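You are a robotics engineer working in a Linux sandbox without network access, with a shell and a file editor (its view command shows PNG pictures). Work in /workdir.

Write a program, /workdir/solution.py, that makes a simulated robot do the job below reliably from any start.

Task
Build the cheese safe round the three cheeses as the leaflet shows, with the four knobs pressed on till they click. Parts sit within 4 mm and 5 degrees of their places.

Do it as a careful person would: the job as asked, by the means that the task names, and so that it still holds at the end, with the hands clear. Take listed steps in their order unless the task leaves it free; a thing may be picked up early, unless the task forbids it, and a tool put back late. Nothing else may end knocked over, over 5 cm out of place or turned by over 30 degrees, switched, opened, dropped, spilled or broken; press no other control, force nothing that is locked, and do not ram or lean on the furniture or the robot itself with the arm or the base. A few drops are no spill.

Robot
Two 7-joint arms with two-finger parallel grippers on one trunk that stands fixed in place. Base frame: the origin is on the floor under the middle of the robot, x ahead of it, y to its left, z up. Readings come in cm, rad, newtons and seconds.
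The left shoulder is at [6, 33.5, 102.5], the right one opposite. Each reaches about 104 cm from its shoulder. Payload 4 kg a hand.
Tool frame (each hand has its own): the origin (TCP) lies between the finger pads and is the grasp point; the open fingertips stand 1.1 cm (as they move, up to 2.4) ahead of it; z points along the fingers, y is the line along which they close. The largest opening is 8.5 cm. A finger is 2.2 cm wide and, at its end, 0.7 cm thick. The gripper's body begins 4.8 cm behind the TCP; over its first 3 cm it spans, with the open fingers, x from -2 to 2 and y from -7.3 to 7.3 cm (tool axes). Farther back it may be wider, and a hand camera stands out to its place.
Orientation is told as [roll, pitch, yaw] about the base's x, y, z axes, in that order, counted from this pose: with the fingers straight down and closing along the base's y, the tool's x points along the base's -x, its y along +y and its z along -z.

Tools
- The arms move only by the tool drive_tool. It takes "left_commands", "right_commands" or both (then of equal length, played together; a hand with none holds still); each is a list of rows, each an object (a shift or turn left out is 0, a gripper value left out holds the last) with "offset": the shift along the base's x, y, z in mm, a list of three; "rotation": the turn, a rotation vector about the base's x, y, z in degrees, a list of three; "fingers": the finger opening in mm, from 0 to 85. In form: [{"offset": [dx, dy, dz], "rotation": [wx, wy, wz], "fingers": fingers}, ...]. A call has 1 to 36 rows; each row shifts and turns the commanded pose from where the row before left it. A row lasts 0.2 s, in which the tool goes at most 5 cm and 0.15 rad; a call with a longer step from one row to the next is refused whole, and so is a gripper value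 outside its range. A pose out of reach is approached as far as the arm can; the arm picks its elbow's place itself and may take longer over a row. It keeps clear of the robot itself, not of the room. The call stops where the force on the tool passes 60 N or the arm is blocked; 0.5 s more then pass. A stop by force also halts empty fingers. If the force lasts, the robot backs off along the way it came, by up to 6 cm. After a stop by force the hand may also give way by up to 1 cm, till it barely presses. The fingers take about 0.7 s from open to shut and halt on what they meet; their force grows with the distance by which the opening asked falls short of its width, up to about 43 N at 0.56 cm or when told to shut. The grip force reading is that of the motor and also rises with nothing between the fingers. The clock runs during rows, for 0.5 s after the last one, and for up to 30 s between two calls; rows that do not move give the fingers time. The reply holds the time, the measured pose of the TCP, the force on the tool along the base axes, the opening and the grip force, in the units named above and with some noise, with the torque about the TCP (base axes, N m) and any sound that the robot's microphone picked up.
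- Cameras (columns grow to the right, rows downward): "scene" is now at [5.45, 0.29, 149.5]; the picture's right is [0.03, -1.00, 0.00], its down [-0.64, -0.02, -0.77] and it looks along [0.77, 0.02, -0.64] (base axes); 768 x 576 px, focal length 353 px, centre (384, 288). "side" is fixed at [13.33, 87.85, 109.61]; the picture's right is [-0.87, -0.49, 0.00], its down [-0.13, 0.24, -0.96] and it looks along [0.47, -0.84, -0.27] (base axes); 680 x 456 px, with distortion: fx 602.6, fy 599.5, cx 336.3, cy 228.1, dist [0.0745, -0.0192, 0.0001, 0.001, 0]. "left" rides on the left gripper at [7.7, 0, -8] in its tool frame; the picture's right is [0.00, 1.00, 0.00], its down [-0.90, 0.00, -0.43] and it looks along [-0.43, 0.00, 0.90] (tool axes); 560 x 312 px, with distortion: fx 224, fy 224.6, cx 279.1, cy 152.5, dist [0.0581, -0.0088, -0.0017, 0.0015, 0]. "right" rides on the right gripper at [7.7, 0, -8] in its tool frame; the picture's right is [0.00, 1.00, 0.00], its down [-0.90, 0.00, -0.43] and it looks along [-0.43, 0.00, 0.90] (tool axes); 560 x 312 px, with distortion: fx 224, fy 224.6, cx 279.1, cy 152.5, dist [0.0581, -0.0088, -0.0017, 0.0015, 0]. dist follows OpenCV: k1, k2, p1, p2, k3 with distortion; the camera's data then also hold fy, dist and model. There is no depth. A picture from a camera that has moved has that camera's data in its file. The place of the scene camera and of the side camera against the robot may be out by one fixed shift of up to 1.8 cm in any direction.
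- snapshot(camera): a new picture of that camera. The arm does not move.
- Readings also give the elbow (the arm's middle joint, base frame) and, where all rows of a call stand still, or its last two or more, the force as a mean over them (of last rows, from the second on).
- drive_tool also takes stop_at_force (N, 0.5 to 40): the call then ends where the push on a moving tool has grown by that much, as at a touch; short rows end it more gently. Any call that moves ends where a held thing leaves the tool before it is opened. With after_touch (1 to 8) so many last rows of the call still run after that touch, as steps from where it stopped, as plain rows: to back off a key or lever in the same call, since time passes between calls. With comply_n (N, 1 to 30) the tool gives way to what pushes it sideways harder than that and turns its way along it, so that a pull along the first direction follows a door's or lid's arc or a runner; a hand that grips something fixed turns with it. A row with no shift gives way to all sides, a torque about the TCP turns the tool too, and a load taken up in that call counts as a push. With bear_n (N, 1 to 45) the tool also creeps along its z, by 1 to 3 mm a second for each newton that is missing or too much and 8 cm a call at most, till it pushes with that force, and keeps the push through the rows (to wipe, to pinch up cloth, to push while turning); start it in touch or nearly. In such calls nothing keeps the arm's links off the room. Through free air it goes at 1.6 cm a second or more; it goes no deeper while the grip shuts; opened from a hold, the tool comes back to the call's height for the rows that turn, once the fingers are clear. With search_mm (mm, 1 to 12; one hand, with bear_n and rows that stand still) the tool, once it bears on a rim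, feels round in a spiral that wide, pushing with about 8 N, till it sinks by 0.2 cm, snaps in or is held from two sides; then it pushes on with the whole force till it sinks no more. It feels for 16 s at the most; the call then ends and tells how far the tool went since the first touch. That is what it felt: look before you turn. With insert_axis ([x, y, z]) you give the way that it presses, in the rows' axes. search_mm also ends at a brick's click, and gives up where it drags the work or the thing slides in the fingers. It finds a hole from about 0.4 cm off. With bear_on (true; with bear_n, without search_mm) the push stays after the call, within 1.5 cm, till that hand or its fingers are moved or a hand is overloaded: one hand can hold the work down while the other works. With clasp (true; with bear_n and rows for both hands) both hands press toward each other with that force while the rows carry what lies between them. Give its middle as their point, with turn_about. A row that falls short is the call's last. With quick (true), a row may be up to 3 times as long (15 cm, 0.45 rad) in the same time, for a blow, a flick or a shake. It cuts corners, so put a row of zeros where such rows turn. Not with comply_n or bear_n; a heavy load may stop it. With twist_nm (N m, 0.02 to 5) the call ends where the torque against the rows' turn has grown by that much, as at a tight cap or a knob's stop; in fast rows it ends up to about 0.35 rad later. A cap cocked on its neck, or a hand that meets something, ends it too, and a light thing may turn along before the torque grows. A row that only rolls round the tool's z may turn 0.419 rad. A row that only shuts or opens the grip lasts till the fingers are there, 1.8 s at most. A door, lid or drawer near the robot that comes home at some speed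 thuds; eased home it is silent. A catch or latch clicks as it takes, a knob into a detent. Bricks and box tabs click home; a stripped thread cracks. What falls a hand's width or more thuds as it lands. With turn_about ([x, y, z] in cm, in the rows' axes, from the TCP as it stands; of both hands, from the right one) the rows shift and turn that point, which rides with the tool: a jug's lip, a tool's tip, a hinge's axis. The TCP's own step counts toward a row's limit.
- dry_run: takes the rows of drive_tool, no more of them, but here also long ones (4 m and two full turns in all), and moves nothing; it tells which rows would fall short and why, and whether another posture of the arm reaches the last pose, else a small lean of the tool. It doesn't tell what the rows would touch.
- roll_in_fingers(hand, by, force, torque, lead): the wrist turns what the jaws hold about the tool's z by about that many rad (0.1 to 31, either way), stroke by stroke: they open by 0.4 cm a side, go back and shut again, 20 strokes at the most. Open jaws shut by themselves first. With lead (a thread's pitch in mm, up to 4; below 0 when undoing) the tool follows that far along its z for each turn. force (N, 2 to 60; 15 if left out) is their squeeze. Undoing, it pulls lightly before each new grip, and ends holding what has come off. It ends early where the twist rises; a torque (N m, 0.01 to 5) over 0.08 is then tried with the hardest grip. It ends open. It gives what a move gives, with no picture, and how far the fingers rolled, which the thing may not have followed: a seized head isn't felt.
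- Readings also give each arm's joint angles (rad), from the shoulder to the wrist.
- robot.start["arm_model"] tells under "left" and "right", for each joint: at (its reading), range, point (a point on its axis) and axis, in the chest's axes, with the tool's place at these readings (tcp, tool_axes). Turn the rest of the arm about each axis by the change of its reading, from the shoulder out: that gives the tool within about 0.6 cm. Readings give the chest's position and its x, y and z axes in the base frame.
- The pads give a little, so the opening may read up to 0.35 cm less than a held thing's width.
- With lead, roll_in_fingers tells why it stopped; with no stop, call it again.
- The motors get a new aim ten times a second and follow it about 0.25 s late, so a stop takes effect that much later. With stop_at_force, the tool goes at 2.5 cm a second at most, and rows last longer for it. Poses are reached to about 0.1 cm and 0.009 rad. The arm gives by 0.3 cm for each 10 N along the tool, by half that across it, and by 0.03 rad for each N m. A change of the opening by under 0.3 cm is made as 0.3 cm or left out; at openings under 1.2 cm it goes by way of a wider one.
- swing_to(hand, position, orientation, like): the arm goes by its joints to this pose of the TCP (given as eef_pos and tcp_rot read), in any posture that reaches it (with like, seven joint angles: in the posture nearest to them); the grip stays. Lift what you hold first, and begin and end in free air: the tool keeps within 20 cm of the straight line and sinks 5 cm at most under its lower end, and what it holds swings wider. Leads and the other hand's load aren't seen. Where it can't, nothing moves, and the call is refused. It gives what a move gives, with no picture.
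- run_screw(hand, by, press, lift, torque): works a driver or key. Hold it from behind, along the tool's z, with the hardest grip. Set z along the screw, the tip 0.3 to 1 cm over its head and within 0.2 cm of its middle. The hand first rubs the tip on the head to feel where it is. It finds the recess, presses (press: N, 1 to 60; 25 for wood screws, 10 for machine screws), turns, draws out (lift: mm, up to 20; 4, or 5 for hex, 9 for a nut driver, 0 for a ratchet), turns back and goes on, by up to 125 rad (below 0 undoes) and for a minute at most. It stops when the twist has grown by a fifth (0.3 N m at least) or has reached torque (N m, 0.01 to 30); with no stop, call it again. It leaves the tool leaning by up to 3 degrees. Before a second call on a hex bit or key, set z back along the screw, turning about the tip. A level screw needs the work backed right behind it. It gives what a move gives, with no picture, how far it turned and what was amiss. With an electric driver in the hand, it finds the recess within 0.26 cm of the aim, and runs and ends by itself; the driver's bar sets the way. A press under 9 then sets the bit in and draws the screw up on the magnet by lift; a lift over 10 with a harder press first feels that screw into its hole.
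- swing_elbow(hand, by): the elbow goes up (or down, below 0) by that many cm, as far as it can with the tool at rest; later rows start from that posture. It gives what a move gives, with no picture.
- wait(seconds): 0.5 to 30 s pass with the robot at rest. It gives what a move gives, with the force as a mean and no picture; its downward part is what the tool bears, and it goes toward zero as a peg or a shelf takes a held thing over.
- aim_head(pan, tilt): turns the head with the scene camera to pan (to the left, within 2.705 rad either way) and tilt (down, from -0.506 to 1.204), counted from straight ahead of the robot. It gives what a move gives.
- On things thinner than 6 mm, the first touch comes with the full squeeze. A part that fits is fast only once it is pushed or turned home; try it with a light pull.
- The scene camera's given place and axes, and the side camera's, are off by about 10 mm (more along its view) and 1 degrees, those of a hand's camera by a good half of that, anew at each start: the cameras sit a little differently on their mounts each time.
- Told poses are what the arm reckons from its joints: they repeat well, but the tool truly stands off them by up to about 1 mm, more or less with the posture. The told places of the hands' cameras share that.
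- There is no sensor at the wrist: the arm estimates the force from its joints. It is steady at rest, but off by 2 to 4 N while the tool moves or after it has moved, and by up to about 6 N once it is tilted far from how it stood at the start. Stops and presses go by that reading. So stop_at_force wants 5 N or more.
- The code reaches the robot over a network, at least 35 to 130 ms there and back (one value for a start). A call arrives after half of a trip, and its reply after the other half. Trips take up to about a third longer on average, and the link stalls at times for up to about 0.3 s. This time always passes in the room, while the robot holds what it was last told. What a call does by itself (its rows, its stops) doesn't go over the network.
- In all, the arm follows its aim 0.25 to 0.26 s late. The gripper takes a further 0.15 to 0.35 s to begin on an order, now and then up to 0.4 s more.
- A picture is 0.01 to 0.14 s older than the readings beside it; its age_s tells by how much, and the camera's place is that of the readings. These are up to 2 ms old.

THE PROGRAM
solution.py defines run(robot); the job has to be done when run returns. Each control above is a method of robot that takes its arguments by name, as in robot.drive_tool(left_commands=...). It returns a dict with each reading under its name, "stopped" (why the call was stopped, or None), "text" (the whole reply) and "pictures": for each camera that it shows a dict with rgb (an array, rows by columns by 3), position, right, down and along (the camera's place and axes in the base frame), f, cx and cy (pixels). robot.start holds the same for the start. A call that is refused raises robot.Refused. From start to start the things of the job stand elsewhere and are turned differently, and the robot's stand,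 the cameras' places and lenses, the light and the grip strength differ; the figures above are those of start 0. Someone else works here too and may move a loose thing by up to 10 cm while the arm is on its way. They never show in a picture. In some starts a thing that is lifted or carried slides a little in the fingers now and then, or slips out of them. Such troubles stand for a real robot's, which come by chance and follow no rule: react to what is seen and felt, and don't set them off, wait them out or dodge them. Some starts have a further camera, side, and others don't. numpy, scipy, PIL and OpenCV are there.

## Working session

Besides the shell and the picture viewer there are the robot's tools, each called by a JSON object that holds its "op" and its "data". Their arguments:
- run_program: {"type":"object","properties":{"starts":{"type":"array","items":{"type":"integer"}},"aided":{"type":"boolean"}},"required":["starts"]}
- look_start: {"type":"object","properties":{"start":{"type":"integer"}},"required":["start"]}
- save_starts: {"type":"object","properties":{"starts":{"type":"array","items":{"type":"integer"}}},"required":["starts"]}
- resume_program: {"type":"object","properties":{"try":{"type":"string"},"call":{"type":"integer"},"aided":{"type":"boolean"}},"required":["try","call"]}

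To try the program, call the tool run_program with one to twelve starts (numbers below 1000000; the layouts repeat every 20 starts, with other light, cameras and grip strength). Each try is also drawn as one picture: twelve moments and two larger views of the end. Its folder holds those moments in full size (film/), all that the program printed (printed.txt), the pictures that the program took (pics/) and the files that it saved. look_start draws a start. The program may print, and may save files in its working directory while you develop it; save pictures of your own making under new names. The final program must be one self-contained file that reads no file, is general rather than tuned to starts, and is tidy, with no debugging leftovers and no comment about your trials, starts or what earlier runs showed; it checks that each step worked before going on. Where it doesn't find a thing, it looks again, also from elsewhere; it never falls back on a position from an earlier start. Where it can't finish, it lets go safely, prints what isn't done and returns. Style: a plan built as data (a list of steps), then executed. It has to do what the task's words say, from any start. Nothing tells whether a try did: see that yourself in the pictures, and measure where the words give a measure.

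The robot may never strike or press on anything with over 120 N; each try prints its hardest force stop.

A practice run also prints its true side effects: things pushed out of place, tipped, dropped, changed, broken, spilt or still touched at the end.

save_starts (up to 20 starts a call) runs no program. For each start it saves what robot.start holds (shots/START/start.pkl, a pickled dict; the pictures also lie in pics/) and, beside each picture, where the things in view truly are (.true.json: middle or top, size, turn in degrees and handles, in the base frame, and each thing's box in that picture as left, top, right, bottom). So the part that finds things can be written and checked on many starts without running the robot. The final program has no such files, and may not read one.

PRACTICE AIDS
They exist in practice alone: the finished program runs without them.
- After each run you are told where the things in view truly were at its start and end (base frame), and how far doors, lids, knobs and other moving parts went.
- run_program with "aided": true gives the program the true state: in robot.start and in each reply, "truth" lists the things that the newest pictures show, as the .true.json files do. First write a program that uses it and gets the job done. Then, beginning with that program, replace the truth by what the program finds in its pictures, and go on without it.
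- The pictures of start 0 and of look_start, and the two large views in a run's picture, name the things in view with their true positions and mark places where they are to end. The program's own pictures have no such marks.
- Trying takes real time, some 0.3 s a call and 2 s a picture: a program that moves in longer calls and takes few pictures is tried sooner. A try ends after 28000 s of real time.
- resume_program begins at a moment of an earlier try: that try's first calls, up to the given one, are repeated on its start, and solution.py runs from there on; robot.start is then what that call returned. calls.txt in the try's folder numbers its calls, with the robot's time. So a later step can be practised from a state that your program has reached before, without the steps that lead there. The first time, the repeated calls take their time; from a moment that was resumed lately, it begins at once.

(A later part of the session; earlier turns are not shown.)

```bash
cd /workdir && cat dev/src/a_geometry.py dev/src/b_shapes.py dev/src/c_parts.py
```

```text
"""Builds the cheese safe round the three cheeses, as its leaflet shows.

Lengths are in cm and angles in degrees. A pose is a 4 x 4 matrix in the base frame.
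"""
import copy
import itertools
from dataclasses import dataclass, replace
from functools import cache

import cv2
import numpy as np
from scipy.spatial import ConvexHull
from scipy.spatial.transform import Rotation


# ---------------------------------------------------------------- poses

def shift(x=0.0, y=0.0, z=0.0):
    pose = np.eye(4)
    pose[:3, 3] = x, y, z
    return pose


def turn(x=0.0, y=0.0, z=0.0):
    """The pose that turns by this rotation vector."""
    pose = np.eye(4)
    pose[:3, :3] = cv2.Rodrigues(np.radians([x, y, z]))[0]
    return pose


def nudge(six):
    return shift(*six[:3]) @ turn(*six[3:])


def inverse(pose):
    return np.linalg.inv(pose)


def apply(pose, points):
    return np.asarray(points, float) @ pose[:3, :3].T + pose[:3, 3]


def rotation_vector(pose):
    return Rotation.from_matrix(pose[:3, :3]).as_rotvec(degrees=True)


def yaw_of(pose):
    """The direction of a pose's x, read from its y so that a lean about y leaves it alone."""
    return np.degrees(np.arctan2(-pose[0, 1], pose[1, 1]))


def at_level(pose, z):
    return shift(z=z - pose[2, 3]) @ pose


def wrap(angle, period=360):
    return (angle + period / 2) % period - period / 2


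def apart(a, b):
    """The level distance between two poses."""
    return np.linalg.norm(a[:2, 3] - b[:2, 3])


def unit(vectors):
    return vectors / (np.linalg.norm(vectors, axis=-1, keepdims=True) + 1e-9)


def solve(residuals, spread, start=None, rounds=4):
    """Robust least squares, each unknown held to zero by its prior spread.

    The residuals are in units of their own error.
    """
    spread = np.asarray(spread, float)
    free = np.flatnonzero(spread)
    x = np.zeros(len(spread)) if start is None else start.copy()
    now = residuals(x)
    slopes = np.stack([(residuals(x + np.eye(len(x))[k] * 0.01) - now) / 0.01 for k in free], 1)
    prior = np.diag(spread[free] ** -2.0)
    for k in range(rounds):
        scale = max(1.0, 1.5 * np.median(abs(now))) if k == 0 else 1.0
        weighted = slopes.T / (1 + (now / scale) ** 2)
        normal = weighted @ slopes + prior
        x[free] -= np.linalg.solve(normal, weighted @ now + prior @ x[free])
        now = residuals(x)
    return x


# ---------------------------------------------------------------- what the parts look like

def oblong(x, y, centre=(0, 0)):
    return np.array([(x, y), (-x, y), (-x, -y), (x, -y)]) / 2 + centre


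def circle(radius, centre=(0, 0), count=24):
    angles = np.linspace(0, 2 * np.pi, count, endpoint=False)
    return radius * np.c_[np.cos(angles), np.sin(angles)] + centre


def rounded(side, radius):
    arcs = circle(radius, count=16)
    return np.array([corner + arcs[(4 * k + n) % 16]
                     for k, corner in enumerate(oblong(side - 2 * radius, side - 2 * radius))
                     for n in range(5)])


def at_height(outline, z):
    return np.c_[outline, np.full(len(outline), z)]


def along(path, step):
    """Evenly spaced points on a path, off its corners, and the path's direction at each."""
    legs = np.diff(path, axis=0)
    ends = np.r_[0, np.cumsum(np.linalg.norm(legs, axis=1))]
    count = max(1, round(ends[-1] / step))
    places = (np.arange(count) + 0.5) * ends[-1] / count
    leg = np.searchsorted(ends, places) - 1
    return path[leg] + unit(legs[leg]) * (places - ends[leg])[:, None], unit(legs[leg])


class Shape:
    """Convex bodies that hide what lies behind them, with the edges and colours that they show."""

    def __init__(self, step=0.5):
        self.step, self.height = step, 0.0
        self.faces, self.clouds, self.lines, self.patches, self.telltales = [], [], [], [], []

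    def body(self, corners):
        self.height = max(self.height, corners[:, 2].max())
        self.faces.append(np.unique(ConvexHull(corners).equations.round(5), axis=0))
        return self

    def block(self, outline, bottom, top):
        return self.body(np.r_[at_height(outline, bottom), at_height(outline, top)])

    def line(self, a, b, step=None):
        self.lines.append(along(np.array([a, b], float), step or self.step))
        return self

    def polygon(self, corners, step=None):
        for a, b in zip(corners, np.roll(corners, -1, 0)):
            self.line(a, b, step)
        return self

    def curve(self, path, step=None):
        self.lines.append(along(np.r_[path, path[:1]], step or self.step))
        return self

    def uprights(self, outline, bottom, top, step=None):
        for x, y in outline:
            self.line((x, y, bottom), (x, y, top), step)
        return self

    def prism(self, outline, bottom, top):
        self.block(outline, bottom, top).uprights(outline, bottom, top)
        return self.polygon(at_height(outline, top)).polygon(at_height(outline, bottom))

    def turned(self, profile, centre=(0, 0), step=None):
        """A round body from its (radius, height) rings; its edge is its outline as seen."""
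        rings = lambda count: np.concatenate([at_height(circle(r, centre, count), z) for r, z in profile])
        self.clouds.append((rings(36), step or self.step))
        return self.body(rings(12))

    def patch(self, colour, points, present=True):
        """Points where a colour shows, or where it must have ended."""
        self.patches.append((colour, np.asarray(points, float), present))
        return self

    def telltale(self, colour, points, present=True):
        """A patch that shows from some sides only, and tells which way round the shape is."""
        self.telltales.append((colour, np.asarray(points, float), present))
        return self

    def moved(self, pose):
        """The same shape in another attitude."""
        shape = Shape(self.step)
        shape.faces = [faces @ inverse(pose) for faces in self.faces]
        shape.clouds = [(apply(pose, cloud), step) for cloud, step in self.clouds]
        shape.lines = [(apply(pose, points), directions @ pose[:3, :3].T) for points, directions in self.lines]
        shape.patches = [(colour, apply(pose, points), present) for colour, points, present in self.patches]
        shape.height = max(cloud[:, 2].max() for cloud, _ in shape.clouds)
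        return shape

    def edges(self, eye):
        """Points on the edges, and their directions, for an eye in the shape's own frame."""
        lines = list(self.lines)
        for cloud, step in self.clouds:
            ahead = unit(cloud.mean(0) - eye)
            sideways = np.linalg.svd(ahead[None])[2][1:]
            flat = (cloud - eye) @ sideways.T / ((cloud - eye) @ ahead)[:, None]
            ring = cv2.convexHull(flat.astype(np.float32), returnPoints=False)[:, 0]
            lines.append(along(cloud[np.r_[ring, ring[0]]], step))
        return tuple(np.concatenate(column) for column in zip(*lines))

    def hides(self, eye, points, margin):
        """Which points the bodies, grown by the margin, hide from the eye."""
        hidden = np.zeros(len(points), bool)
        for faces in self.faces:
            height = faces[:, :3] @ eye + faces[:, 3] - margin
            rate = (points - eye) @ faces[:, :3].T
            crossing = -height / np.where(abs(rate) < 1e-9, 1e-9, rate)
            enters = np.where(rate < 0, crossing, 0).max(1)
            leaves = np.where(rate >= 0, crossing, 1).min(1)
            hidden |= enters < np.minimum(leaves, 1)
        return hidden

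    def holds(self, points, margin):
        """Whether any of the points lies within the margin of a body."""
        return any(((points @ faces[:, :3].T + faces[:, 3]).max(1) < margin).any() for faces in self.faces)


class Assembly:
    """Shapes fixed to each other. The last flat one among them lends its colours to a search."""

    def __init__(self, members):
        self.members = members
        shape, pose = max(members, key=lambda member: ("oak" in (p[0] for p in member[0].patches), member[1][2, 3]))
        self.patches = [(colour, apply(pose, points), present) for colour, points, present in shape.patches]

    def edges(self, eye):
        found = [(shape.edges(apply(inverse(pose), eye)), pose) for shape, pose in self.members]
        return (np.concatenate([apply(pose, points) for (points, _), pose in found]),
                np.concatenate([directions @ pose[:3, :3].T for (_, directions), pose in found]))

    def hides(self, eye, points, margin):
        return np.any([shape.hides(apply(inverse(pose), eye), apply(inverse(pose), points), margin)
                       for shape, pose in self.members], 0)


# A part's frame has its origin under its middle and z up. In the safe, x points to the back
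# and y to the left, as the robot sees it.

TABLE = 74.0
TRAY = TABLE + 0.4
FLOOR_HEIGHT = 2.6
SOCKETS = oblong(14.4, 14.4)
TENON, POST_TOP, PIN_TIP = 1.7, 11.7, 14.1
PIN = (0.6, 0.6)
ROOF_HOLES = oblong(15.6, 15.6)
ROOF_THICKNESS = 1.2


def floor_shape():
    outline = rounded(19.0, 0.9)
    shape = Shape(1.5).block(outline, 0, FLOOR_HEIGHT).curve(at_height(outline, FLOOR_HEIGHT))
    for centre in SOCKETS:
        shape.polygon(at_height(oblong(1.26, 1.26, centre), FLOOR_HEIGHT), 0.35)
    shape.patch("dark", at_height(SOCKETS, FLOOR_HEIGHT))
    return shape.patch("oak", at_height(np.r_[circle(7.5, count=4), circle(3.5, count=4)], FLOOR_HEIGHT))


def post_shape():
    """The pin stands toward +x and +y, the grooves face -x and -y."""
    h, g, d = 1.1, 0.34, 0.5
    outline = np.array([(h, h), (-h, h), (-h, g), (-d, g), (-d, -g), (-h, -g), (-h, -h),
                        (-g, -h), (-g, -d), (g, -d), (g, -h), (h, -h)])
    body = oblong(2 * h, 2 * h)
    shape = Shape(0.4).block(body, TENON, POST_TOP).polygon(at_height(outline, POST_TOP))
    shape.uprights([c for c in outline if abs(c).max() == h], TENON, POST_TOP, 0.9)
    shape.polygon(at_height(body, TENON))
    shape.turned([(0.4, POST_TOP), (0.4, PIN_TIP - 0.4), (0.22, PIN_TIP)], PIN, 0.3)
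    shape.patch("walnut", at_height([(0.75, -0.75), (-0.75, 0.75), (-0.75, -0.75), (-0.1, -0.1)], POST_TOP))
    return shape.patch("beech", [(*PIN, PIN_TIP - 0.9)])


def pane_shape(height, colour, depth):
    outline = oblong(0.48, 13.24)
    shape = Shape(0.8).block(outline, 0, height).uprights(outline, height - 6, height)
    shape.polygon(at_height(outline, height))
    for y in (-6.62, 6.62):
        shape.line((-0.2, y, height), (0.2, y, height), 0.08)
    shape.patch(colour, [(0, y, height - depth) for y in (-6, -3, 0, 3, 6)])
    return shape.patch(colour, [(0, y, height) for y in (-7.6, 7.6)], present=False)


def dome(radius, height, fillet):
    return [(radius - fillet * (1 - np.cos(a)), height - fillet * (1 - np.sin(a)))
            for a in np.linspace(0, np.pi / 2, 5)]


def knob_shape():
    shape = Shape(0.22).turned([(0.92, 0), (1.03, 0.2)] + dome(1.03, 1.95, 0.52))
    shape.curve(at_height(circle(0.47), 0))
    return shape.patch("brass", at_height(circle(0.5, count=5), 1.0))


def roof_shape():
    outline = rounded(18.2, 0.8)
    shape = Shape(1.2).block(outline, 0, ROOF_THICKNESS).curve(at_height(outline, ROOF_THICKNESS))
    for centre in ROOF_HOLES:
        shape.curve(at_height(circle(0.48, centre), ROOF_THICKNESS), 0.3)
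    shape.polygon(at_height(oblong(0.83, 13.6, (-7.2, 0)), ROOF_THICKNESS), 0.7)
    shape.turned([(1.2, 2.1), (1.49, 2.4)] + dome(1.49, 4.2, 0.45), step=0.5)
    shape.patch("oak", at_height(oblong(9, 11), ROOF_THICKNESS))
    return shape.patch("walnut", [(0, 0, 3)])


def camembert_shape():
    shape = Shape(0.4).turned([(2.62, 0), (2.69, 0.1)] + dome(2.69, 2.57, 0.2))
    shape.patch("white", at_height(circle(1.7, count=6), 2.5))
    return shape.patch("white", at_height(circle(3.8, count=8), 2.5), present=False)


def wedge_shape():
    """The tip points to -x."""
    outline = np.array([(-2.59, 0.21), (-2.59, -0.21)] +
                       [(2.59 - 0.23 * s * s, 1.78 * s) for s in np.linspace(-1, 1, 5)])
    shape = Shape(0.35).block(outline, 0, 3.2).uprights(outline[[0, 1, 2, -1]], 0, 3.2, 0.6)
    shape.polygon(at_height(outline, 3.2)).polygon(at_height(outline, 0), 0.6)
    shape.patch("cream", [(-1.3, 0, 3.2), (-0.3, 0, 3.2), (0.7, 0, 3.2), (1.7, 0.7, 3.2), (1.7, -0.7, 3.2)])
    return shape.patch("cream", at_height(circle(3.8, count=8), 3.2), present=False)


def gouda_shape():
    """The waxed end points to +x."""
    outline = oblong(4.6, 2.8)
    shape = Shape(0.35).block(outline, 0, 2.6).uprights(outline, 0, 2.6, 0.6)
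    shape.polygon(at_height(outline, 2.6)).polygon(at_height(outline, 0), 0.6)
    for end in (2.3, -2.3):
        shape.telltale("wax", [(end, y, z) for y in (-0.6, 0.6) for z in (1.0, 1.4)], present=end > 0)
    return shape.patch("yellow", at_height(oblong(3, 1.4), 2.6))


def rack_shape():
    """The rack for the posts, the cleats for the panes behind it, and the rim of the tray round both."""
    outline, top = oblong(3.2, 20), 1.35
    shape = Shape(0.8).block(outline, 0, top).polygon(at_height(outline, top))
    for y in (-7.8, -2.6, 2.6, 7.8):
        shape.polygon(at_height(oblong(1.33, 1.33, (0, y)), top), 0.4)
    for centre in itertools.product((6.1, 10.1, 14.1, 18.1), (-4.2, 4.2)):
        shape.block(oblong(2.0, 1.7, centre), 0, 1.8)
    for x, y in ((-9.7, -11.8), (21.1, 11.8)):
        shape.block(oblong(0.6, 24, (x, 0)), 0, 0.8).block(oblong(31, 0.6, (5.7, y)), 0, 0.8)
    return shape.patch("beech", [(0, y, top) for y in (-5.2, 0, 5.2)])


def pad_reach(opening):
    """How far the fingertips stand ahead of the TCP."""
    return np.sqrt(5.7 ** 2 - (opening / 2 - 0.5) ** 2) - 3.35


def finger_shape(opening):
    """The fingers and their links in the tool's frame, as far as the hand's camera sees them."""
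    shape, tip, inner = Shape(), pad_reach(opening), opening / 2
    for side in (1, -1):
        shape.block(oblong(2.2, 1.4, (0, side * (inner + 0.85))), tip - 3.8, tip)
        shape.block(oblong(3.9, 4.6, (0, side * (inner + 2.3))), -9, tip - 3.6)
    return shape


@cache
def hand_points(opening):
    """Points all over the hand, in the tool's frame."""
    tip, inner = pad_reach(opening), opening / 2
    knuckle = np.array([inner + 2.55, tip - 5.1])
    links = [((inner + 0.35, tip - 0.3), (inner + 0.7, tip - 0.9), 0.35, 1.1),
             ((inner + 0.7, tip - 0.9), (inner + 0.7, tip - 3.7), 0.7, 1.1),
             ((inner + 0.8, tip - 3.9), knuckle, 0.6, 1.4),
             (knuckle, (5.5 + 0.08 * opening, -6.4 - 0.27 * opening), 0.6, 1.4),
             ((inner + 0.75, tip - 4.45), (1.3, -7.7), 0.6, 2.0)]
    half = [(x, y, z) for a, b, radius, depth in links for centre in np.linspace(a, b, 6)
            for y, z in circle(radius, centre, 8) for x in np.linspace(-depth, depth, int(depth / 0.3) + 2)]
    for box in (((-5.5, 0, -12), (4, 4.5, -8)), ((6.3, 0, -11.7), (10, 1.3, -8)), ((3, 0, -17), (8, 4.8, -13))):
        half += itertools.product(*(np.linspace(a, b, int((b - a) / 0.9) + 2) for a, b in zip(*box)))
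    wrist = [at_height(circle(4.7), z) for z in np.arange(-13, -32, -1.5)]
    return np.concatenate([half, np.array(half) * (1, -1, 1), *wrist])


LEANS = (0, 5, 10, 15, 20, 25, 30)


@dataclass(frozen=True)
class Kind:
    """A kind of part, and how it is handled."""
    name: str
    shape: Shape
    hand: str
    count: int
    period: float           # the turn after which it looks the same; 0 if it is round
    yaw_step: float         # of the search
    hold: float = 0.0       # the height at which the pads take it
    bite: float = 0.0       # how far the fingertips reach below that
    width: float = 0.0      # between the pads
    headings: tuple = ()    # where on it the hand's camera may stand
    leans: tuple = LEANS    # how far the hand may raise its camera's side
    pitches: tuple = (0,)   # how far it may lean sideways to reach a thin part
    swings: tuple = ()      # how far a wide part may have swung between the pads when a corner of it caught
    ways: tuple = (0,)      # the turns in which it may be seated
    play: float = 1.8       # how much wider the fingers open round it
    soft: float = 0.0       # if a firm grip would dent it: the force that carries it, in newtons
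    stands: float = 0.0     # how far it rises till it is free of what it stands in
    entry: float = 0.0      # the height over its seat at which it meets the safe
    glance: tuple = (0, 0, 7)   # from there: toward the camera, sideways and up, for the last look
    wobble: float = 0.0     # how far it may lean where it stands
    fallen: bool = False    # whether this is how it lies after a fall

    @property
    def doubt(self):
        """How far off a first guess at a standing part may be."""
        return np.array([0.5, 0.5, 0.1, self.wobble, self.wobble, 4 * (self.period > 0)])

    @property
    def reach_over(self):
        """How far the fingertips reach below its top."""
        return self.shape.height - self.hold + self.bite

    def handle(self, pose):
        """The upright frame at the point where the pads take a part that has this pose."""
        return shift(*apply(pose, (0, 0, self.hold))) @ turn(z=yaw_of(pose))

    def sits(self, place, seen):
        """Whether it is seen on its seat. Only a cheese can stand a little off; the rest fit or don't."""
        off = inverse(self.handle(place)) @ self.handle(seen)
        return np.linalg.norm(off[:2, 3]) < (0.22 if self.soft else 0.6) and abs(off[2, 3]) < 0.45 and abs(yaw_of(off)) < 3

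    def attitudes(self, about=0.0):
        return [turn(z=about + yaw) for yaw in np.arange(-self.period / 2, self.period / 2, self.yaw_step)] or [np.eye(4)]

    def grip(self, heading, lean):
        """The tool in the part's frame. A leaning hand takes it higher, to keep its tips off the ground."""
        height = self.hold + min(np.sin(np.radians(abs(lean))), self.bite - 0.2)
        return hand_pose((0, 0, height), heading, lean) @ shift(z=self.bite - pad_reach(self.width))


def every(step):
    return tuple(range(0, 360, step))


FLOOR = Kind("floor", floor_shape(), "right", 1, 90, 4)
POST = Kind("post", post_shape(), "right", 4, 360, 15, hold=10.0, bite=1.5, width=2.2, headings=every(90),
            stands=2.2, entry=TENON, glance=(-1.5, 0, 2.5), wobble=2)
PANEL = Kind("panel", pane_shape(9.8, "ivory", 0.05), "right", 3, 180, 3, hold=9.2, bite=0.7, width=0.48,
             headings=(90, 270), pitches=(0, 3, -3, 6, -6, 9, -9), swings=(-21, -17, -13, -9, 9, 13, 17, 21),
             ways=(0, 180), play=1.2, stands=2.5, entry=10.0, glance=(0, 3.5, 3), wobble=2)
DOOR = replace(PANEL, name="door", shape=pane_shape(13.4, "green", 0.8), count=1, hold=12.7, bite=0.8, ways=(0,),
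               play=1.8, entry=11.2, glance=(0, 3.5, 2), wobble=4)
KNOB = Kind("knob", knob_shape(), "right", 4, 0, 360, hold=1.1, bite=0.7, width=2.04, headings=every(45),
            ways=every(30), entry=1.2, glance=(-2.5, 0, 1.5))
ROOF = Kind("roof", roof_shape(), "left", 1, 360, 4, hold=3.1, bite=1.1, width=2.98, headings=every(90),
            entry=2.4, glance=(0, 15, 1.5))
CAMEMBERT = Kind("camembert", camembert_shape(), "left", 1, 0, 360, hold=1.7, bite=0.8, width=5.3,
                 headings=every(45), ways=every(30), soft=1.6)
WEDGE = Kind("wedge", wedge_shape(), "left", 1, 360, 10, hold=1.9, bite=1.0, width=5.2, headings=(90, 270),
             soft=1.2)
GOUDA = Kind("gouda", gouda_shape(), "left", 1, 360, 10, hold=1.7, bite=0.8, width=2.8, headings=(0, 180),
             soft=1.2)
UPTURNED_KNOB = replace(KNOB, shape=KNOB.shape.moved(shift(z=1.95) @ turn(y=180)), hold=1.05, leans=(-30, 0, 42),
                        wobble=8, fallen=True)
LYING_KNOB = replace(UPTURNED_KNOB, shape=KNOB.shape.moved(shift(-0.97, 0, 1.03) @ turn(y=90)), period=360, yaw_step=15,
                     headings=every(90), wobble=0)
RACK = rack_shape()
PARTS = (POST, KNOB, DOOR, PANEL, ROOF, GOUDA, CAMEMBERT, WEDGE)
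```

```bash
cd /workdir && cat dev/src/d_vision.py dev/src/e_arm.py
```

```text
# ---------------------------------------------------------------- seeing

EDGE_ERROR = 0.5    # pixels
FAINT_EDGE = 0.02   # change per pixel, as a share of the brightness
BEARINGS = 12       # the edge directions that the search tells apart

# The bounds of log(red / green), log(green / blue) and log(brightness / that of the wood in view).
COLOURS = {"dark": ((-9, -9, -9), (9, 9, -0.7)),
           "oak": ((0.2, 0.33, -0.6), (0.45, 0.7, 0.3)),
           "walnut": ((0.19, 0.13, -2.6), (1.0, 0.9, -0.38)),
           "beech": ((0.08, 0.22, -0.7), (0.28, 0.55, 0.45)),
           "ivory": ((0.0, 0.04, 0.15), (0.13, 0.26, 1.0)),
           "green": ((-1.5, -0.1, -2.5), (-0.15, 1.5, 0.1)),
           "brass": ((0.0, 0.75, -1.3), (0.6, 9, 0.4)),
           "white": ((0.0, 0.0, 0.12), (0.12, 0.13, 1.0)),
           "cream": ((-0.03, 0.14, -0.03), (0.14, 0.42, 0.9)),
           "yellow": ((0.0, 0.55, -0.2), (0.36, 1.4, 0.7)),
           "wax": ((0.8, -9, -9), (9, 0.5, 0.0))}


def sample(image, pixels, outside=0):
    return cv2.remap(image, pixels.astype(np.float32), None, cv2.INTER_LINEAR, borderValue=(outside,) * 3)


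def tones_of(image):
    """Each pixel in the terms of COLOURS."""
    smooth = cv2.GaussianBlur(image, (0, 0), 0.6) + 4
    red, green, blue = np.log(smooth).transpose(2, 0, 1)
    tones = np.dstack([red - green, green - blue, np.log(smooth.mean(2))])
    wood = (tones[..., 0] > 0.08) & (tones[..., 1] > 0.28) & (tones[..., 2] > np.percentile(tones[..., 2], 30))
    tones[..., 2] -= min(np.median(tones[..., 2][wood]) if wood.any() else 5.0, 5.2)
    return tones


def edginess_of(image):
    """For each direction and pixel, how clearly an edge runs there, from 0 to 1."""
    smooth = cv2.GaussianBlur(image, (0, 0), 0.7)
    faint = 1.5 * FAINT_EDGE * (np.linalg.norm(cv2.blur(smooth, (5, 5)), axis=2) + 60)
    dx, dy = (cv2.Sobel(smooth, -1, k, 1 - k, scale=1 / 8) for k in (1, 0))
    xx, xy, yy = (cv2.GaussianBlur((a * b).sum(2), (0, 0), 0.8) for a, b in ((dx, dx), (dx, dy), (dy, dy)))
    angles = np.arange(BEARINGS, dtype=np.float32)[:, None, None] * 2 * np.pi / BEARINGS
    return np.maximum((xx - yy) * np.cos(angles) + 2 * xy * np.sin(angles), 0) / (xx + yy + faint ** 2)


class View:
    """One picture and its camera. `blockers` are the (shape, pose) pairs that may hide things.

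    Without a calibrated mount the view is rough: things may seem to stand higher or lower than they do.
    """

    def __init__(self, picture, mount=None, fingers=()):
        self.image = picture["rgb"].astype(np.float32)
        self.size = np.array(self.image.shape[1::-1])
        self.told = shift(*picture["position"])
        self.told[:3, :3] = np.array([picture["right"], picture["down"], picture["along"]]).T
        self.rough = mount is None
        self.camera = self.told if self.rough else self.told @ mount
        self.focal = np.array([picture["f"], picture.get("fy", picture["f"])])
        self.centre = np.array([picture["cx"], picture["cy"]])
        self.distortion = picture.get("dist", np.zeros(5))
        self.fingers = self.blockers = list(fingers)
        self.tones, self.edginess = tones_of(self.image), edginess_of(self.image)

    @property
    def eye(self):
        return self.camera[:3, 3]

    def among(self, blockers):
        """The same view, with more things in it that may hide a shape."""
        view = copy.copy(self)
        view.blockers = self.blockers + list(blockers)
        return view

    def from_hand(self):
        """The same view in the frame of the tool that carries the camera."""
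        view, (fingers, tool) = copy.copy(self), self.fingers[0]
        view.camera = inverse(tool) @ self.camera
        view.fingers = view.blockers = [(fingers, np.eye(4))]
        return view

    def project(self, points, camera=None):
        camera = self.camera if camera is None else camera
        local = (points - camera[:3, 3]) @ camera[:3, :3]
        depth = np.maximum(local[..., 2], 1e-3)
        x, y = local[..., 0] / depth, local[..., 1] / depth
        k1, k2, p1, p2, _ = self.distortion
        r2 = np.minimum(x * x + y * y, 3.0)
        swell = 1 + r2 * (k1 + k2 * r2)
        return np.stack([x * swell + 2 * p1 * x * y + p2 * (r2 + 2 * x * x),
                         y * swell + 2 * p2 * x * y + p1 * (r2 + 2 * y * y)], -1) * self.focal + self.centre

    def unhidden(self, shape, pose, points):
        """Which of a shape's own points neither it nor anything else hides."""
        clear = ~shape.hides(apply(inverse(pose), self.eye), points, -0.02)
        for other, place in self.blockers:
            local = inverse(place)
            clear &= ~other.hides(apply(local, self.eye), apply(local @ pose, points), 0.12)
        return clear

    def edges(self, shape, pose):
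        """The visible edge points of a shape, their pixels and the normals there."""
        points, directions = shape.edges(apply(inverse(pose), self.eye))
        pixels = self.project(apply(pose, points))
        run = self.project(apply(pose, points + 0.05 * directions)) - pixels
        keep = self.unhidden(shape, pose, points) & ((pixels > 3) & (pixels < self.size - 4)).all(1)
        return points[keep], pixels[keep], unit(run[keep]) @ np.array([[0, 1.0], [-1, 0]])

    def likeness(self, colour, points):
        """How well the picture has this colour at these points, from 0 to 1."""
        tones = sample(self.tones, self.project(points), outside=99)
        low, high = COLOURS[colour]
        beyond = (tones - np.clip(tones, low, high)) / (0.05, 0.07, 0.15)
        likeness = np.exp(-0.5 * (beyond ** 2).sum(-1))
        for shape, pose in self.fingers:
            alike, local = likeness > 0.05, inverse(pose)
            likeness[alike] *= ~shape.hides(apply(local, self.eye), apply(local, points[alike]), 0)
        return likeness


class Marks:
    """Where the edges of a shape were found in a view, within `reach` pixels of a pose."""

    def __init__(self, view, shape, pose, reach):
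        self.view = view
        self.points, pixels, self.normals = view.edges(shape, pose)
        self.tried = len(pixels)
        offsets, found = self.trace(pixels, reach) if self.tried else (np.zeros(0), np.zeros(0, bool))
        self.places = ((pixels * self.normals).sum(1) + offsets)[found]
        self.points, self.normals = self.points[found], self.normals[found]

    def trace(self, pixels, reach):
        steps = np.arange(-reach - 1.5, reach + 1.6, 0.5)
        across = pixels[:, None] + steps[:, None] * self.normals[:, None]
        sideways = self.normals[:, None, ::-1] * (1, -1)
        colours = sum(sample(self.view.image, across + k * sideways) for k in (-1, 0, 1)) / 3
        slope = np.linalg.norm(colours[:, 4:] - colours[:, :-4], axis=2) / 2
        before, here, after = slope[:, :-2], slope[:, 1:-1], slope[:, 2:]
        steps = steps[3:-3]
        peaks = np.where((here >= before) & (here > after), here, 0)
        best = (peaks * np.exp(-(steps / reach) ** 2)).argmax(1)
        before, here, after, peak = (a[np.arange(len(best)), best] for a in (before, here, after, peaks))
        between = 0.25 * (before - after) / np.minimum(before - 2 * here + after, -1e-6)
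        brightness = np.linalg.norm(colours, axis=2).mean(1) + 60
        return steps[best] + np.clip(between, -0.5, 0.5), peak > FAINT_EDGE * brightness

    def errors(self, pose, camera=None):
        pixels = self.view.project(apply(pose, self.points), camera)
        return ((pixels * self.normals).sum(1) - self.places) / EDGE_ERROR


@dataclass
class Sighting:
    pose: np.ndarray
    support: float      # the share of the expected edges that were found


def best(sightings):
    return max(sightings, key=lambda seen: seen.support)


def fit(views, shape, pose, spread, pivot=None, reaches=(4, 3, 2, 2)):
    """Moves a shape onto the edges in the views, by about `spread` in the pivot's frame."""
    pivot = pose if pivot is None else pivot
    local = inverse(pivot) @ pose
    total = np.zeros(6)
    for reach in reaches:
        marks = [Marks(view, shape, pivot @ nudge(total) @ local, reach) for view in views]
        errors = lambda six: np.concatenate([m.errors(pivot @ nudge(six) @ local) for m in marks])
        if sum(len(m.places) for m in marks) < 8:
            return Sighting(pose, 0.0)
        total = solve(errors, spread, start=total)
    support = np.exp(-errors(total) ** 2 / 4).sum() / sum(m.tried for m in marks)
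    return Sighting(pivot @ nudge(total) @ local, support)


def best_fit(views, shape, poses, spread, pivot=None):
    """Fits from each pose, then from beside the best so far, which may have caught on the wrong edges."""
    seen = best(fit(views, shape, pose, spread, pivot) for pose in poses)
    for axis, sign in itertools.product((5, 0, 1, 2), (0.6, -0.6)):
        if spread[axis] > 0.15:
            about = seen.pose if pivot is None else pivot
            beside = about @ nudge(sign * np.eye(6)[axis] * spread) @ inverse(about) @ seen.pose
            other = fit(views, shape, beside, spread, pivot)
            seen = other if other.support > seen.support + 0.01 else seen
    return seen


def colour_match(view, shape, pose):
    def share(colour, points, present):
        likeness = view.likeness(colour, apply(pose, points)[None]).mean()
        return likeness if present else 1 - 0.5 * likeness

    telltales = [0.5 + 0.5 * share(*patch) for patch in shape.telltales if view.unhidden(shape, pose, patch[1]).all()]
    return np.prod([share(*patch) for patch in shape.patches]) ** (1 / len(shape.patches)) * np.prod(telltales)


def in_frame(view, shape, pose):
    """The share of a shape's edges that lies inside the picture."""
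    pixels = view.project(apply(pose, shape.edges(apply(inverse(pose), view.eye))[0]))
    return ((pixels > 3) & (pixels < view.size - 4)).all(1).mean()


def search(view, shape, centre, radius, attitudes, count):
    """The likeliest rough poses of a shape that rests in one of the attitudes near the centre."""
    distance = np.linalg.norm(view.eye - centre)
    step = 1.5 * distance / view.focal[0]
    inner = int(radius / step)
    rim = int(max(np.linalg.norm(points, axis=1).max() for _, points, _ in shape.patches) / step) + 1
    ticks = np.arange(-inner - rim, inner + rim + 1) * step
    grid = np.dstack(np.meshgrid(ticks, ticks, 0, indexing="ij")) + centre

    @cache
    def plan(colour, height):
        return view.likeness(colour, grid + (0, 0, height))

    span, found = 2 * inner + 1, []
    for attitude in attitudes:
        colours = 1
        for colour, points, present in shape.patches:
            share = 0
            for x, y, z in apply(attitude, points):
                i, j = rim + round(x / step), rim + round(y / step)
                share += plan(colour, round(z, 1))[i:i + span, j:j + span] / len(points)
            colours *= np.maximum(share if present else 1 - 0.5 * share, 0) ** (1 / len(shape.patches))
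        likely = colours > max(0.5, 0.7 * colours.max())
        places, colours = grid[rim:-rim, rim:-rim][likely], colours[likely]
        tiles = np.round((places - centre)[:, :2] / (0.25 * distance)) @ (1, 1000)
        for tile in np.unique(tiles):
            here = places[tiles == tile]
            scores = edge_match(view, shape, attitude, here) * colours[tiles == tile]
            found += [(scores[k], shift(*here[k]) @ attitude) for k in peaks(scores, here, count)]
    poses = []
    for score, pose in sorted(found, key=lambda entry: -entry[0]):
        if score > 0.1 and all(apart(pose, p) > 1 or np.trace(pose.T[:3, :3] @ p[:3, :3]) < 2.99 for p in poses):
            poses.append(pose)
            if len(poses) == count:
                break
    return poses


def edge_match(view, shape, attitude, places):
    """How well a shape's edges lie on the picture's, at each of some places near each other."""
    points, _, normals = view.edges(shape, shift(*places.mean(0)) @ attitude)
    if len(points) < 8:
        return np.zeros(len(places))
    some = slice(None, None, len(points) // 70 + 1)
    pixels = view.project(places[:, None] + apply(attitude, points[some]))
    column, row = np.clip(pixels.round().astype(int), 0, view.size - 1).transpose(2, 0, 1)
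    bearing = np.round(np.arctan2(normals[some, 1], normals[some, 0]) / np.pi * BEARINGS).astype(int) % BEARINGS
    return view.edginess[bearing, row, column].mean(1)


def peaks(scores, places, count):
    scores = scores.copy()
    while count and scores.max() > 0:
        best = scores.argmax()
        scores[np.linalg.norm(places - places[best], axis=1) < 1] = 0
        count -= 1
        yield best


def overlaps(shape, pose, others):
    """Whether a shape would stand in the place of one of the other (shape, pose) pairs."""
    points = apply(pose, np.concatenate([points for _, points, present in shape.patches if present]))
    return any(other.holds(apply(inverse(place), points), 0.35) for other, place in others)


def judge(view, kind, pose):
    """Fits a part that stands about there, and scores it by its edges and colours."""
    shape = kind.shape
    seen = fit([view], shape, pose, kind.doubt, shift(*apply(pose, shape.patches[0][1]).mean(0)), (3, 2, 2))
    seen.support *= np.sqrt(colour_match(view, shape, seen.pose)) * min(1, in_frame(view, shape, seen.pose) / 0.85)
    return seen


def detect(view, kind, centre, radius, count=1, guesses=(), attitudes=None):
    """Searches, fits and ranks: the best distinct sightings of a kind of part."""
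    attitudes = attitudes or kind.attitudes()
    poses = [*guesses, *search(view, kind.shape, np.asarray(centre, float), radius, attitudes, 8 * count + 12)]
    distinct = []
    for seen in sorted((judge(view, kind, pose) for pose in poses), key=lambda s: -s.support):
        if len(distinct) < count and not overlaps(kind.shape, seen.pose, [(kind.shape, s.pose) for s in distinct]):
            beside = [at_level(kind.handle(seen.pose), centre[2]) @ shift(*way)
                      for way in np.r_[circle(0.3, count=4), circle(0.7, count=4)]]
            distinct.append(best([seen] + [judge(view, kind, pose) for pose in beside]))
    return distinct


def calibrate(views, shape, poses):
    """How a hand's camera truly sits on its mount, and the pose of the level shape that the views show."""
    marks = [Marks(view, shape, pose, 2) for view, pose in zip(views, poses)]
    guess = shift(*np.mean([pose[:2, 3] for pose in poses], 0), TABLE) @ turn(z=yaw_of(poses[0]))

    def errors(x):
        return np.concatenate([m.errors(shift(*x[12 + 3 * k:15 + 3 * k]) @ guess @ nudge(x[6:12]),
                                        m.view.told @ nudge(x[:6])) for k, m in enumerate(marks)])

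    spread = np.array([0.6, 0.6, 1.2] + [0.7] * 3 + [2, 2, 0.05, 0, 0, 3] + [0.025] * (3 * len(views)))
    x = solve(errors, spread, start=solve(lambda x: errors(x) / 30, spread * 30), rounds=8)
    return nudge(x[:6]), guess @ nudge(x[6:12]), abs(x[12:]).max()


# ---------------------------------------------------------------- moving

DOWN = turn(x=180)          # fingers down, with the hand's camera on the far side
TOLD_ZERO = turn(y=180)     # the tool's axes where its orientation reads zero
HOME_JOINTS = [0, 0.3, 0, 1.5, 0, 1.35, 0]
WIDE = 8.5
LEG = 9                     # rows between two looks at the elbow


class Trouble(Exception):
    """Something did not work, and may be tried again."""


def hand_pose(position, heading=0.0, lean=0.0):
    """Fingers down, the camera toward the heading, and the camera's side raised by the lean."""
    return shift(*position) @ turn(z=heading) @ turn(y=-lean) @ DOWN


def heading_of(pose):
    return yaw_of(pose @ DOWN)


class Link:
    """The robot and its newest readings."""

    def __init__(self, robot):
        self.robot, self.readings = robot, robot.start
        self.clicks = 0

    def call(self, tool, **arguments):
        try:
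            self.readings = getattr(self.robot, tool)(**arguments)
        except self.robot.Refused as refusal:
            raise Trouble(f"{tool} was refused: {refusal}")
        self.clicks += any(sound in str(self.readings.get("heard")) for sound in ("snap", "click"))
        return self.readings

    def picture(self, camera):
        self.call("wait", seconds=0.5)
        return self.robot.snapshot(camera=camera)["pictures"][camera]


class Arm:
    def __init__(self, link, side):
        self.link, self.side = link, side
        self.outward = 1 if side == "left" else -1
        self.mount = None       # how its camera truly sits, once that is measured
        self.grip = None        # the opening and the force with which the fingers took what they hold
        model = link.robot.start["arm_model"][side]
        shoulder, elbow, wrist = np.array(model["point"])[[1, 3, 5]]
        self.shoulder = shoulder + link.readings["chest position"]
        self.upper, self.fore = np.linalg.norm(elbow - shoulder), np.linalg.norm(wrist - elbow)
        self.tool_length = np.linalg.norm(model["tcp"] - wrist)
        self.home = hand_pose(self.shoulder + (32, 8.5 * self.outward, 5.5))

    def reading(self, name):
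        return self.link.readings[f"{self.side}_{name}"]

    @property
    def pose(self):
        pose = shift(*self.reading("eef_pos"))
        pose[:3, :3] = Rotation.from_euler("xyz", self.reading("tcp_rot")).as_matrix()
        return pose @ TOLD_ZERO

    def posture(self, pose):
        """The wrist and the elbow at its highest, counted from the shoulder, with the tool at this pose."""
        wrist = pose[:3, 3] - self.tool_length * pose[:3, 2] - self.shoulder
        span = np.linalg.norm(wrist)
        to_elbow = min(self.upper, (span ** 2 + self.upper ** 2 - self.fore ** 2) / (2 * span))
        upward = unit(np.cross(wrist, np.cross((0, 0, 1), wrist)))
        return wrist, to_elbow * unit(wrist) + np.sqrt(self.upper ** 2 - to_elbow ** 2) * upward

    def slack(self, pose):
        """How far inside the arm's limits a pose lies, in about cm; below 0 it is out of reach."""
        wrist, elbow = self.posture(pose)
        span = np.linalg.norm(wrist)
        stretch = min(self.upper + self.fore - 1.3 - span, span - 26.5)
        if stretch < 0:
            return stretch
        bend = np.degrees(np.arccos(np.clip(unit(wrist - elbow) @ pose[:3, 2], -1, 1)))
        twist = heading_of(pose) - np.degrees(np.arctan2(wrist[1], wrist[0]))
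        return min(stretch, (114 - bend) / 4, (bend - 10) / 4, (155 - abs(twist)) / 8, (170 - abs(heading_of(pose))) / 8)

    def sticks_out(self, pose):
        """How far the wrist stands out to the side, where a wall may be, beyond both the tool and a safe span."""
        wrist = self.posture(pose)[0]
        return self.outward * wrist[1] - max(20, self.outward * (pose[1, 3] - self.shoulder[1]) + 1)

    def within_reach(self, pose):
        """The pose, drawn level toward the middle of the arm's range as far as it has to be."""
        way = (pose[:3, 3] - self.shoulder) * (1, 1, 0)
        inward = -unit(way) * np.sign(np.linalg.norm(way) - 45)
        tries = [shift(*inward * 0.5 * k) @ pose for k in range(50)]
        return next((p for p in tries if self.slack(p) >= 0), pose)

    def drive(self, rows, **options):
        """Runs the rows, and tells why they were stopped, if they were."""
        for first in range(0, len(rows), 36):
            reply = self.link.call("drive_tool", **{f"{self.side}_commands": rows[first:first + 36]}, **options)
            self.check_grip()
            if reply["stopped"]:
                return reply["stopped"]
        return None

    def check_grip(self):
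        """A light grip's force is noisy, so only several low readings count as a loss."""
        if not self.grip:
            return
        width, force = self.grip
        for _ in range(4):
            if self.reading("width") > width - 0.3 and self.reading("grip_force") > 0.25 * force:
                return
            self.link.call("wait", seconds=0.5)
        self.grip = None
        raise Trouble(f"the {self.side} hand lost its part")

    def rows(self, start, goal, pace):
        """A straight line on which the camera never swings round past the robot's side."""
        swing = heading_of(goal) - heading_of(start)
        tilt = rotation_vector(turn(z=-swing) @ goal @ inverse(start))
        way = goal[:3, 3] - start[:3, 3]
        count = int(max(np.linalg.norm(way) / pace, (abs(swing) + np.linalg.norm(tilt)) / min(8, 5 * pace))) + 1
        turns = [turn(z=swing * k / count) @ turn(*tilt * k / count) for k in range(count + 1)]
        return [{"offset": list(10 * way / count), "rotation": list(rotation_vector(b @ a.T))}
                for a, b in zip(turns, turns[1:])]

    def follow(self, goals, pace=4.0, **options):
        path = [self.pose, *goals]
        return self.drive([row for a, b in zip(path, path[1:]) for row in self.rows(a, b, pace)], **options)

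    def go(self, goal, pace=4.0):
        """A straight move through free air. A stop for a part that is in fact still held doesn't end it."""
        for _ in range(10):
            rows = self.rows(self.pose, goal, pace)
            stopped = self.drive(rows[:LEG])
            if stopped and "held thing" not in stopped:
                break
            if pace > 2:
                self.raise_elbow()
            if not stopped and len(rows) <= LEG:
                break
        miss = np.linalg.norm((goal - self.pose)[:3, 3])
        if stopped or miss > 1.2:
            raise Trouble(f"the {self.side} arm fell {miss:.1f} cm short ({stopped or 'out of reach'})")

    def raise_elbow(self):
        """Left to itself, the elbow drifts out to the side, where a wall may be."""
        off = self.posture(self.pose)[1] + self.shoulder - self.reading("elbow")
        if np.linalg.norm(off) > 10 and off[2] > 1:
            self.link.call("swing_elbow", hand=self.side, by=float(off[2]))

    def rise(self, height):
        """Straight up to the height, from whatever pose."""
        way = height - self.pose[2, 3]
        if way > 0:
            count = int(way / 3) + 1
            self.drive([{"offset": [0, 0, 10 * way / count]}] * count)

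    def untwist(self):
        """An upper arm that has passed the upright may leave the shoulder turned round, with no room to move."""
        if abs(np.array(self.reading("joint angles"))[[0, 2]]).max() > 1.9:
            self.swing_home()

    def travel(self, goal, height):
        """Up to the height, across and down."""
        self.untwist()
        start = self.pose
        if apart(start, goal) > 1.5 or abs(heading_of(goal) - heading_of(start)) > 8:
            if start[2, 3] < height - 0.3:
                self.go(self.within_reach(at_level(start, height)))
            if goal[2, 3] < height - 0.3:
                self.go(self.within_reach(at_level(goal, height)))
        self.go(goal)

    def settle(self, goal, point, tolerance=0.035):
        """Works off what friction in the joints leaves, till a point of the tool's is over its place."""
        for attempt in range(7):
            error = apply(goal, point) - apply(self.pose, point)
            tilt = rotation_vector(goal @ inverse(self.pose))
            if np.linalg.norm(error[:2]) < tolerance * (1 + attempt / 6) and np.linalg.norm(tilt) < 0.6:
                return
            tilt *= np.linalg.norm(tilt) > 0.3 and attempt < 3 or np.linalg.norm(tilt) >= 0.6
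            error -= np.cross(np.radians(tilt), self.pose[:3, :3] @ point)
            self.drive([{"offset": list(10 * (0.9 if attempt == 0 else 0.6) * error), "rotation": list(0.8 * tilt)}])

    def feel(self, goals, force=8.0, pace=0.15):
        """Creeps through the goals, and tells whether something stopped the tool."""
        return bool(self.follow(goals, pace, stop_at_force=force))

    def sink(self, goal, pace, force=8.0):
        """Feels its way down, on past stops that prove to be nothing, and tells how far it fell short."""
        for _ in range(3):
            before = self.pose[2, 3]
            if not self.feel([goal], force, pace) or self.pose[2, 3] < goal[2, 3] + 0.3 or before - self.pose[2, 3] < 0.1:
                break
        return self.pose[2, 3] - goal[2, 3]

    def fingers(self, opening):
        self.grip = None
        self.drive([{"fingers": 10 * float(np.clip(opening, 0, WIDE))}])

    def squeeze(self, opening):
        """Closes to the opening, and tells the mean force of the grip."""
        self.fingers(opening)
        return np.mean([self.link.call("wait", seconds=0.5)[f"{self.side}_grip_force"] for _ in range(3)])

    def take(self, width, give):
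        """Shuts the fingers on something of about this width, and tells whether it is there."""
        force = self.squeeze(0)
        if abs(self.reading("width") - width) < give:
            self.grip = self.reading("width"), force
        return bool(self.grip)

    def take_softly(self, width, enough):
        """Closes a hair farther each time till the pads press hard enough; jaws that stall would bite."""
        opening = width - 0.075
        for attempt in range(20):
            force = self.squeeze(opening)
            if force > enough * (1 - 0.02 * attempt):
                self.grip = self.reading("width"), force
                break
            self.fingers(width + 0.7)
            opening -= 0.01 if force > 0.25 else 0.02
        return bool(self.grip)

    def swing_home(self):
        self.rise(self.home[2, 3] - 3)
        self.link.call("swing_to", hand=self.side, position=list(self.home[:3, 3]), like=HOME_JOINTS,
                       orientation=list(Rotation.from_matrix((self.home @ TOLD_ZERO)[:3, :3]).as_euler("xyz")))

    def looking_at(self, point, heading, lean, distance):
        """The pose that shows a point in the middle of the picture, under the fingertips."""
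        pose = hand_pose(point, heading, lean)
        return self.within_reach(pose @ shift(*-(np.array([7.7, 0, -8]) + distance * unit(np.array([-0.33, 0, 1])))))

    def view(self):
        picture = self.link.picture(self.side)
        self.check_grip()
        return View(picture, self.mount, [(finger_shape(self.reading("width")), self.pose)])
```

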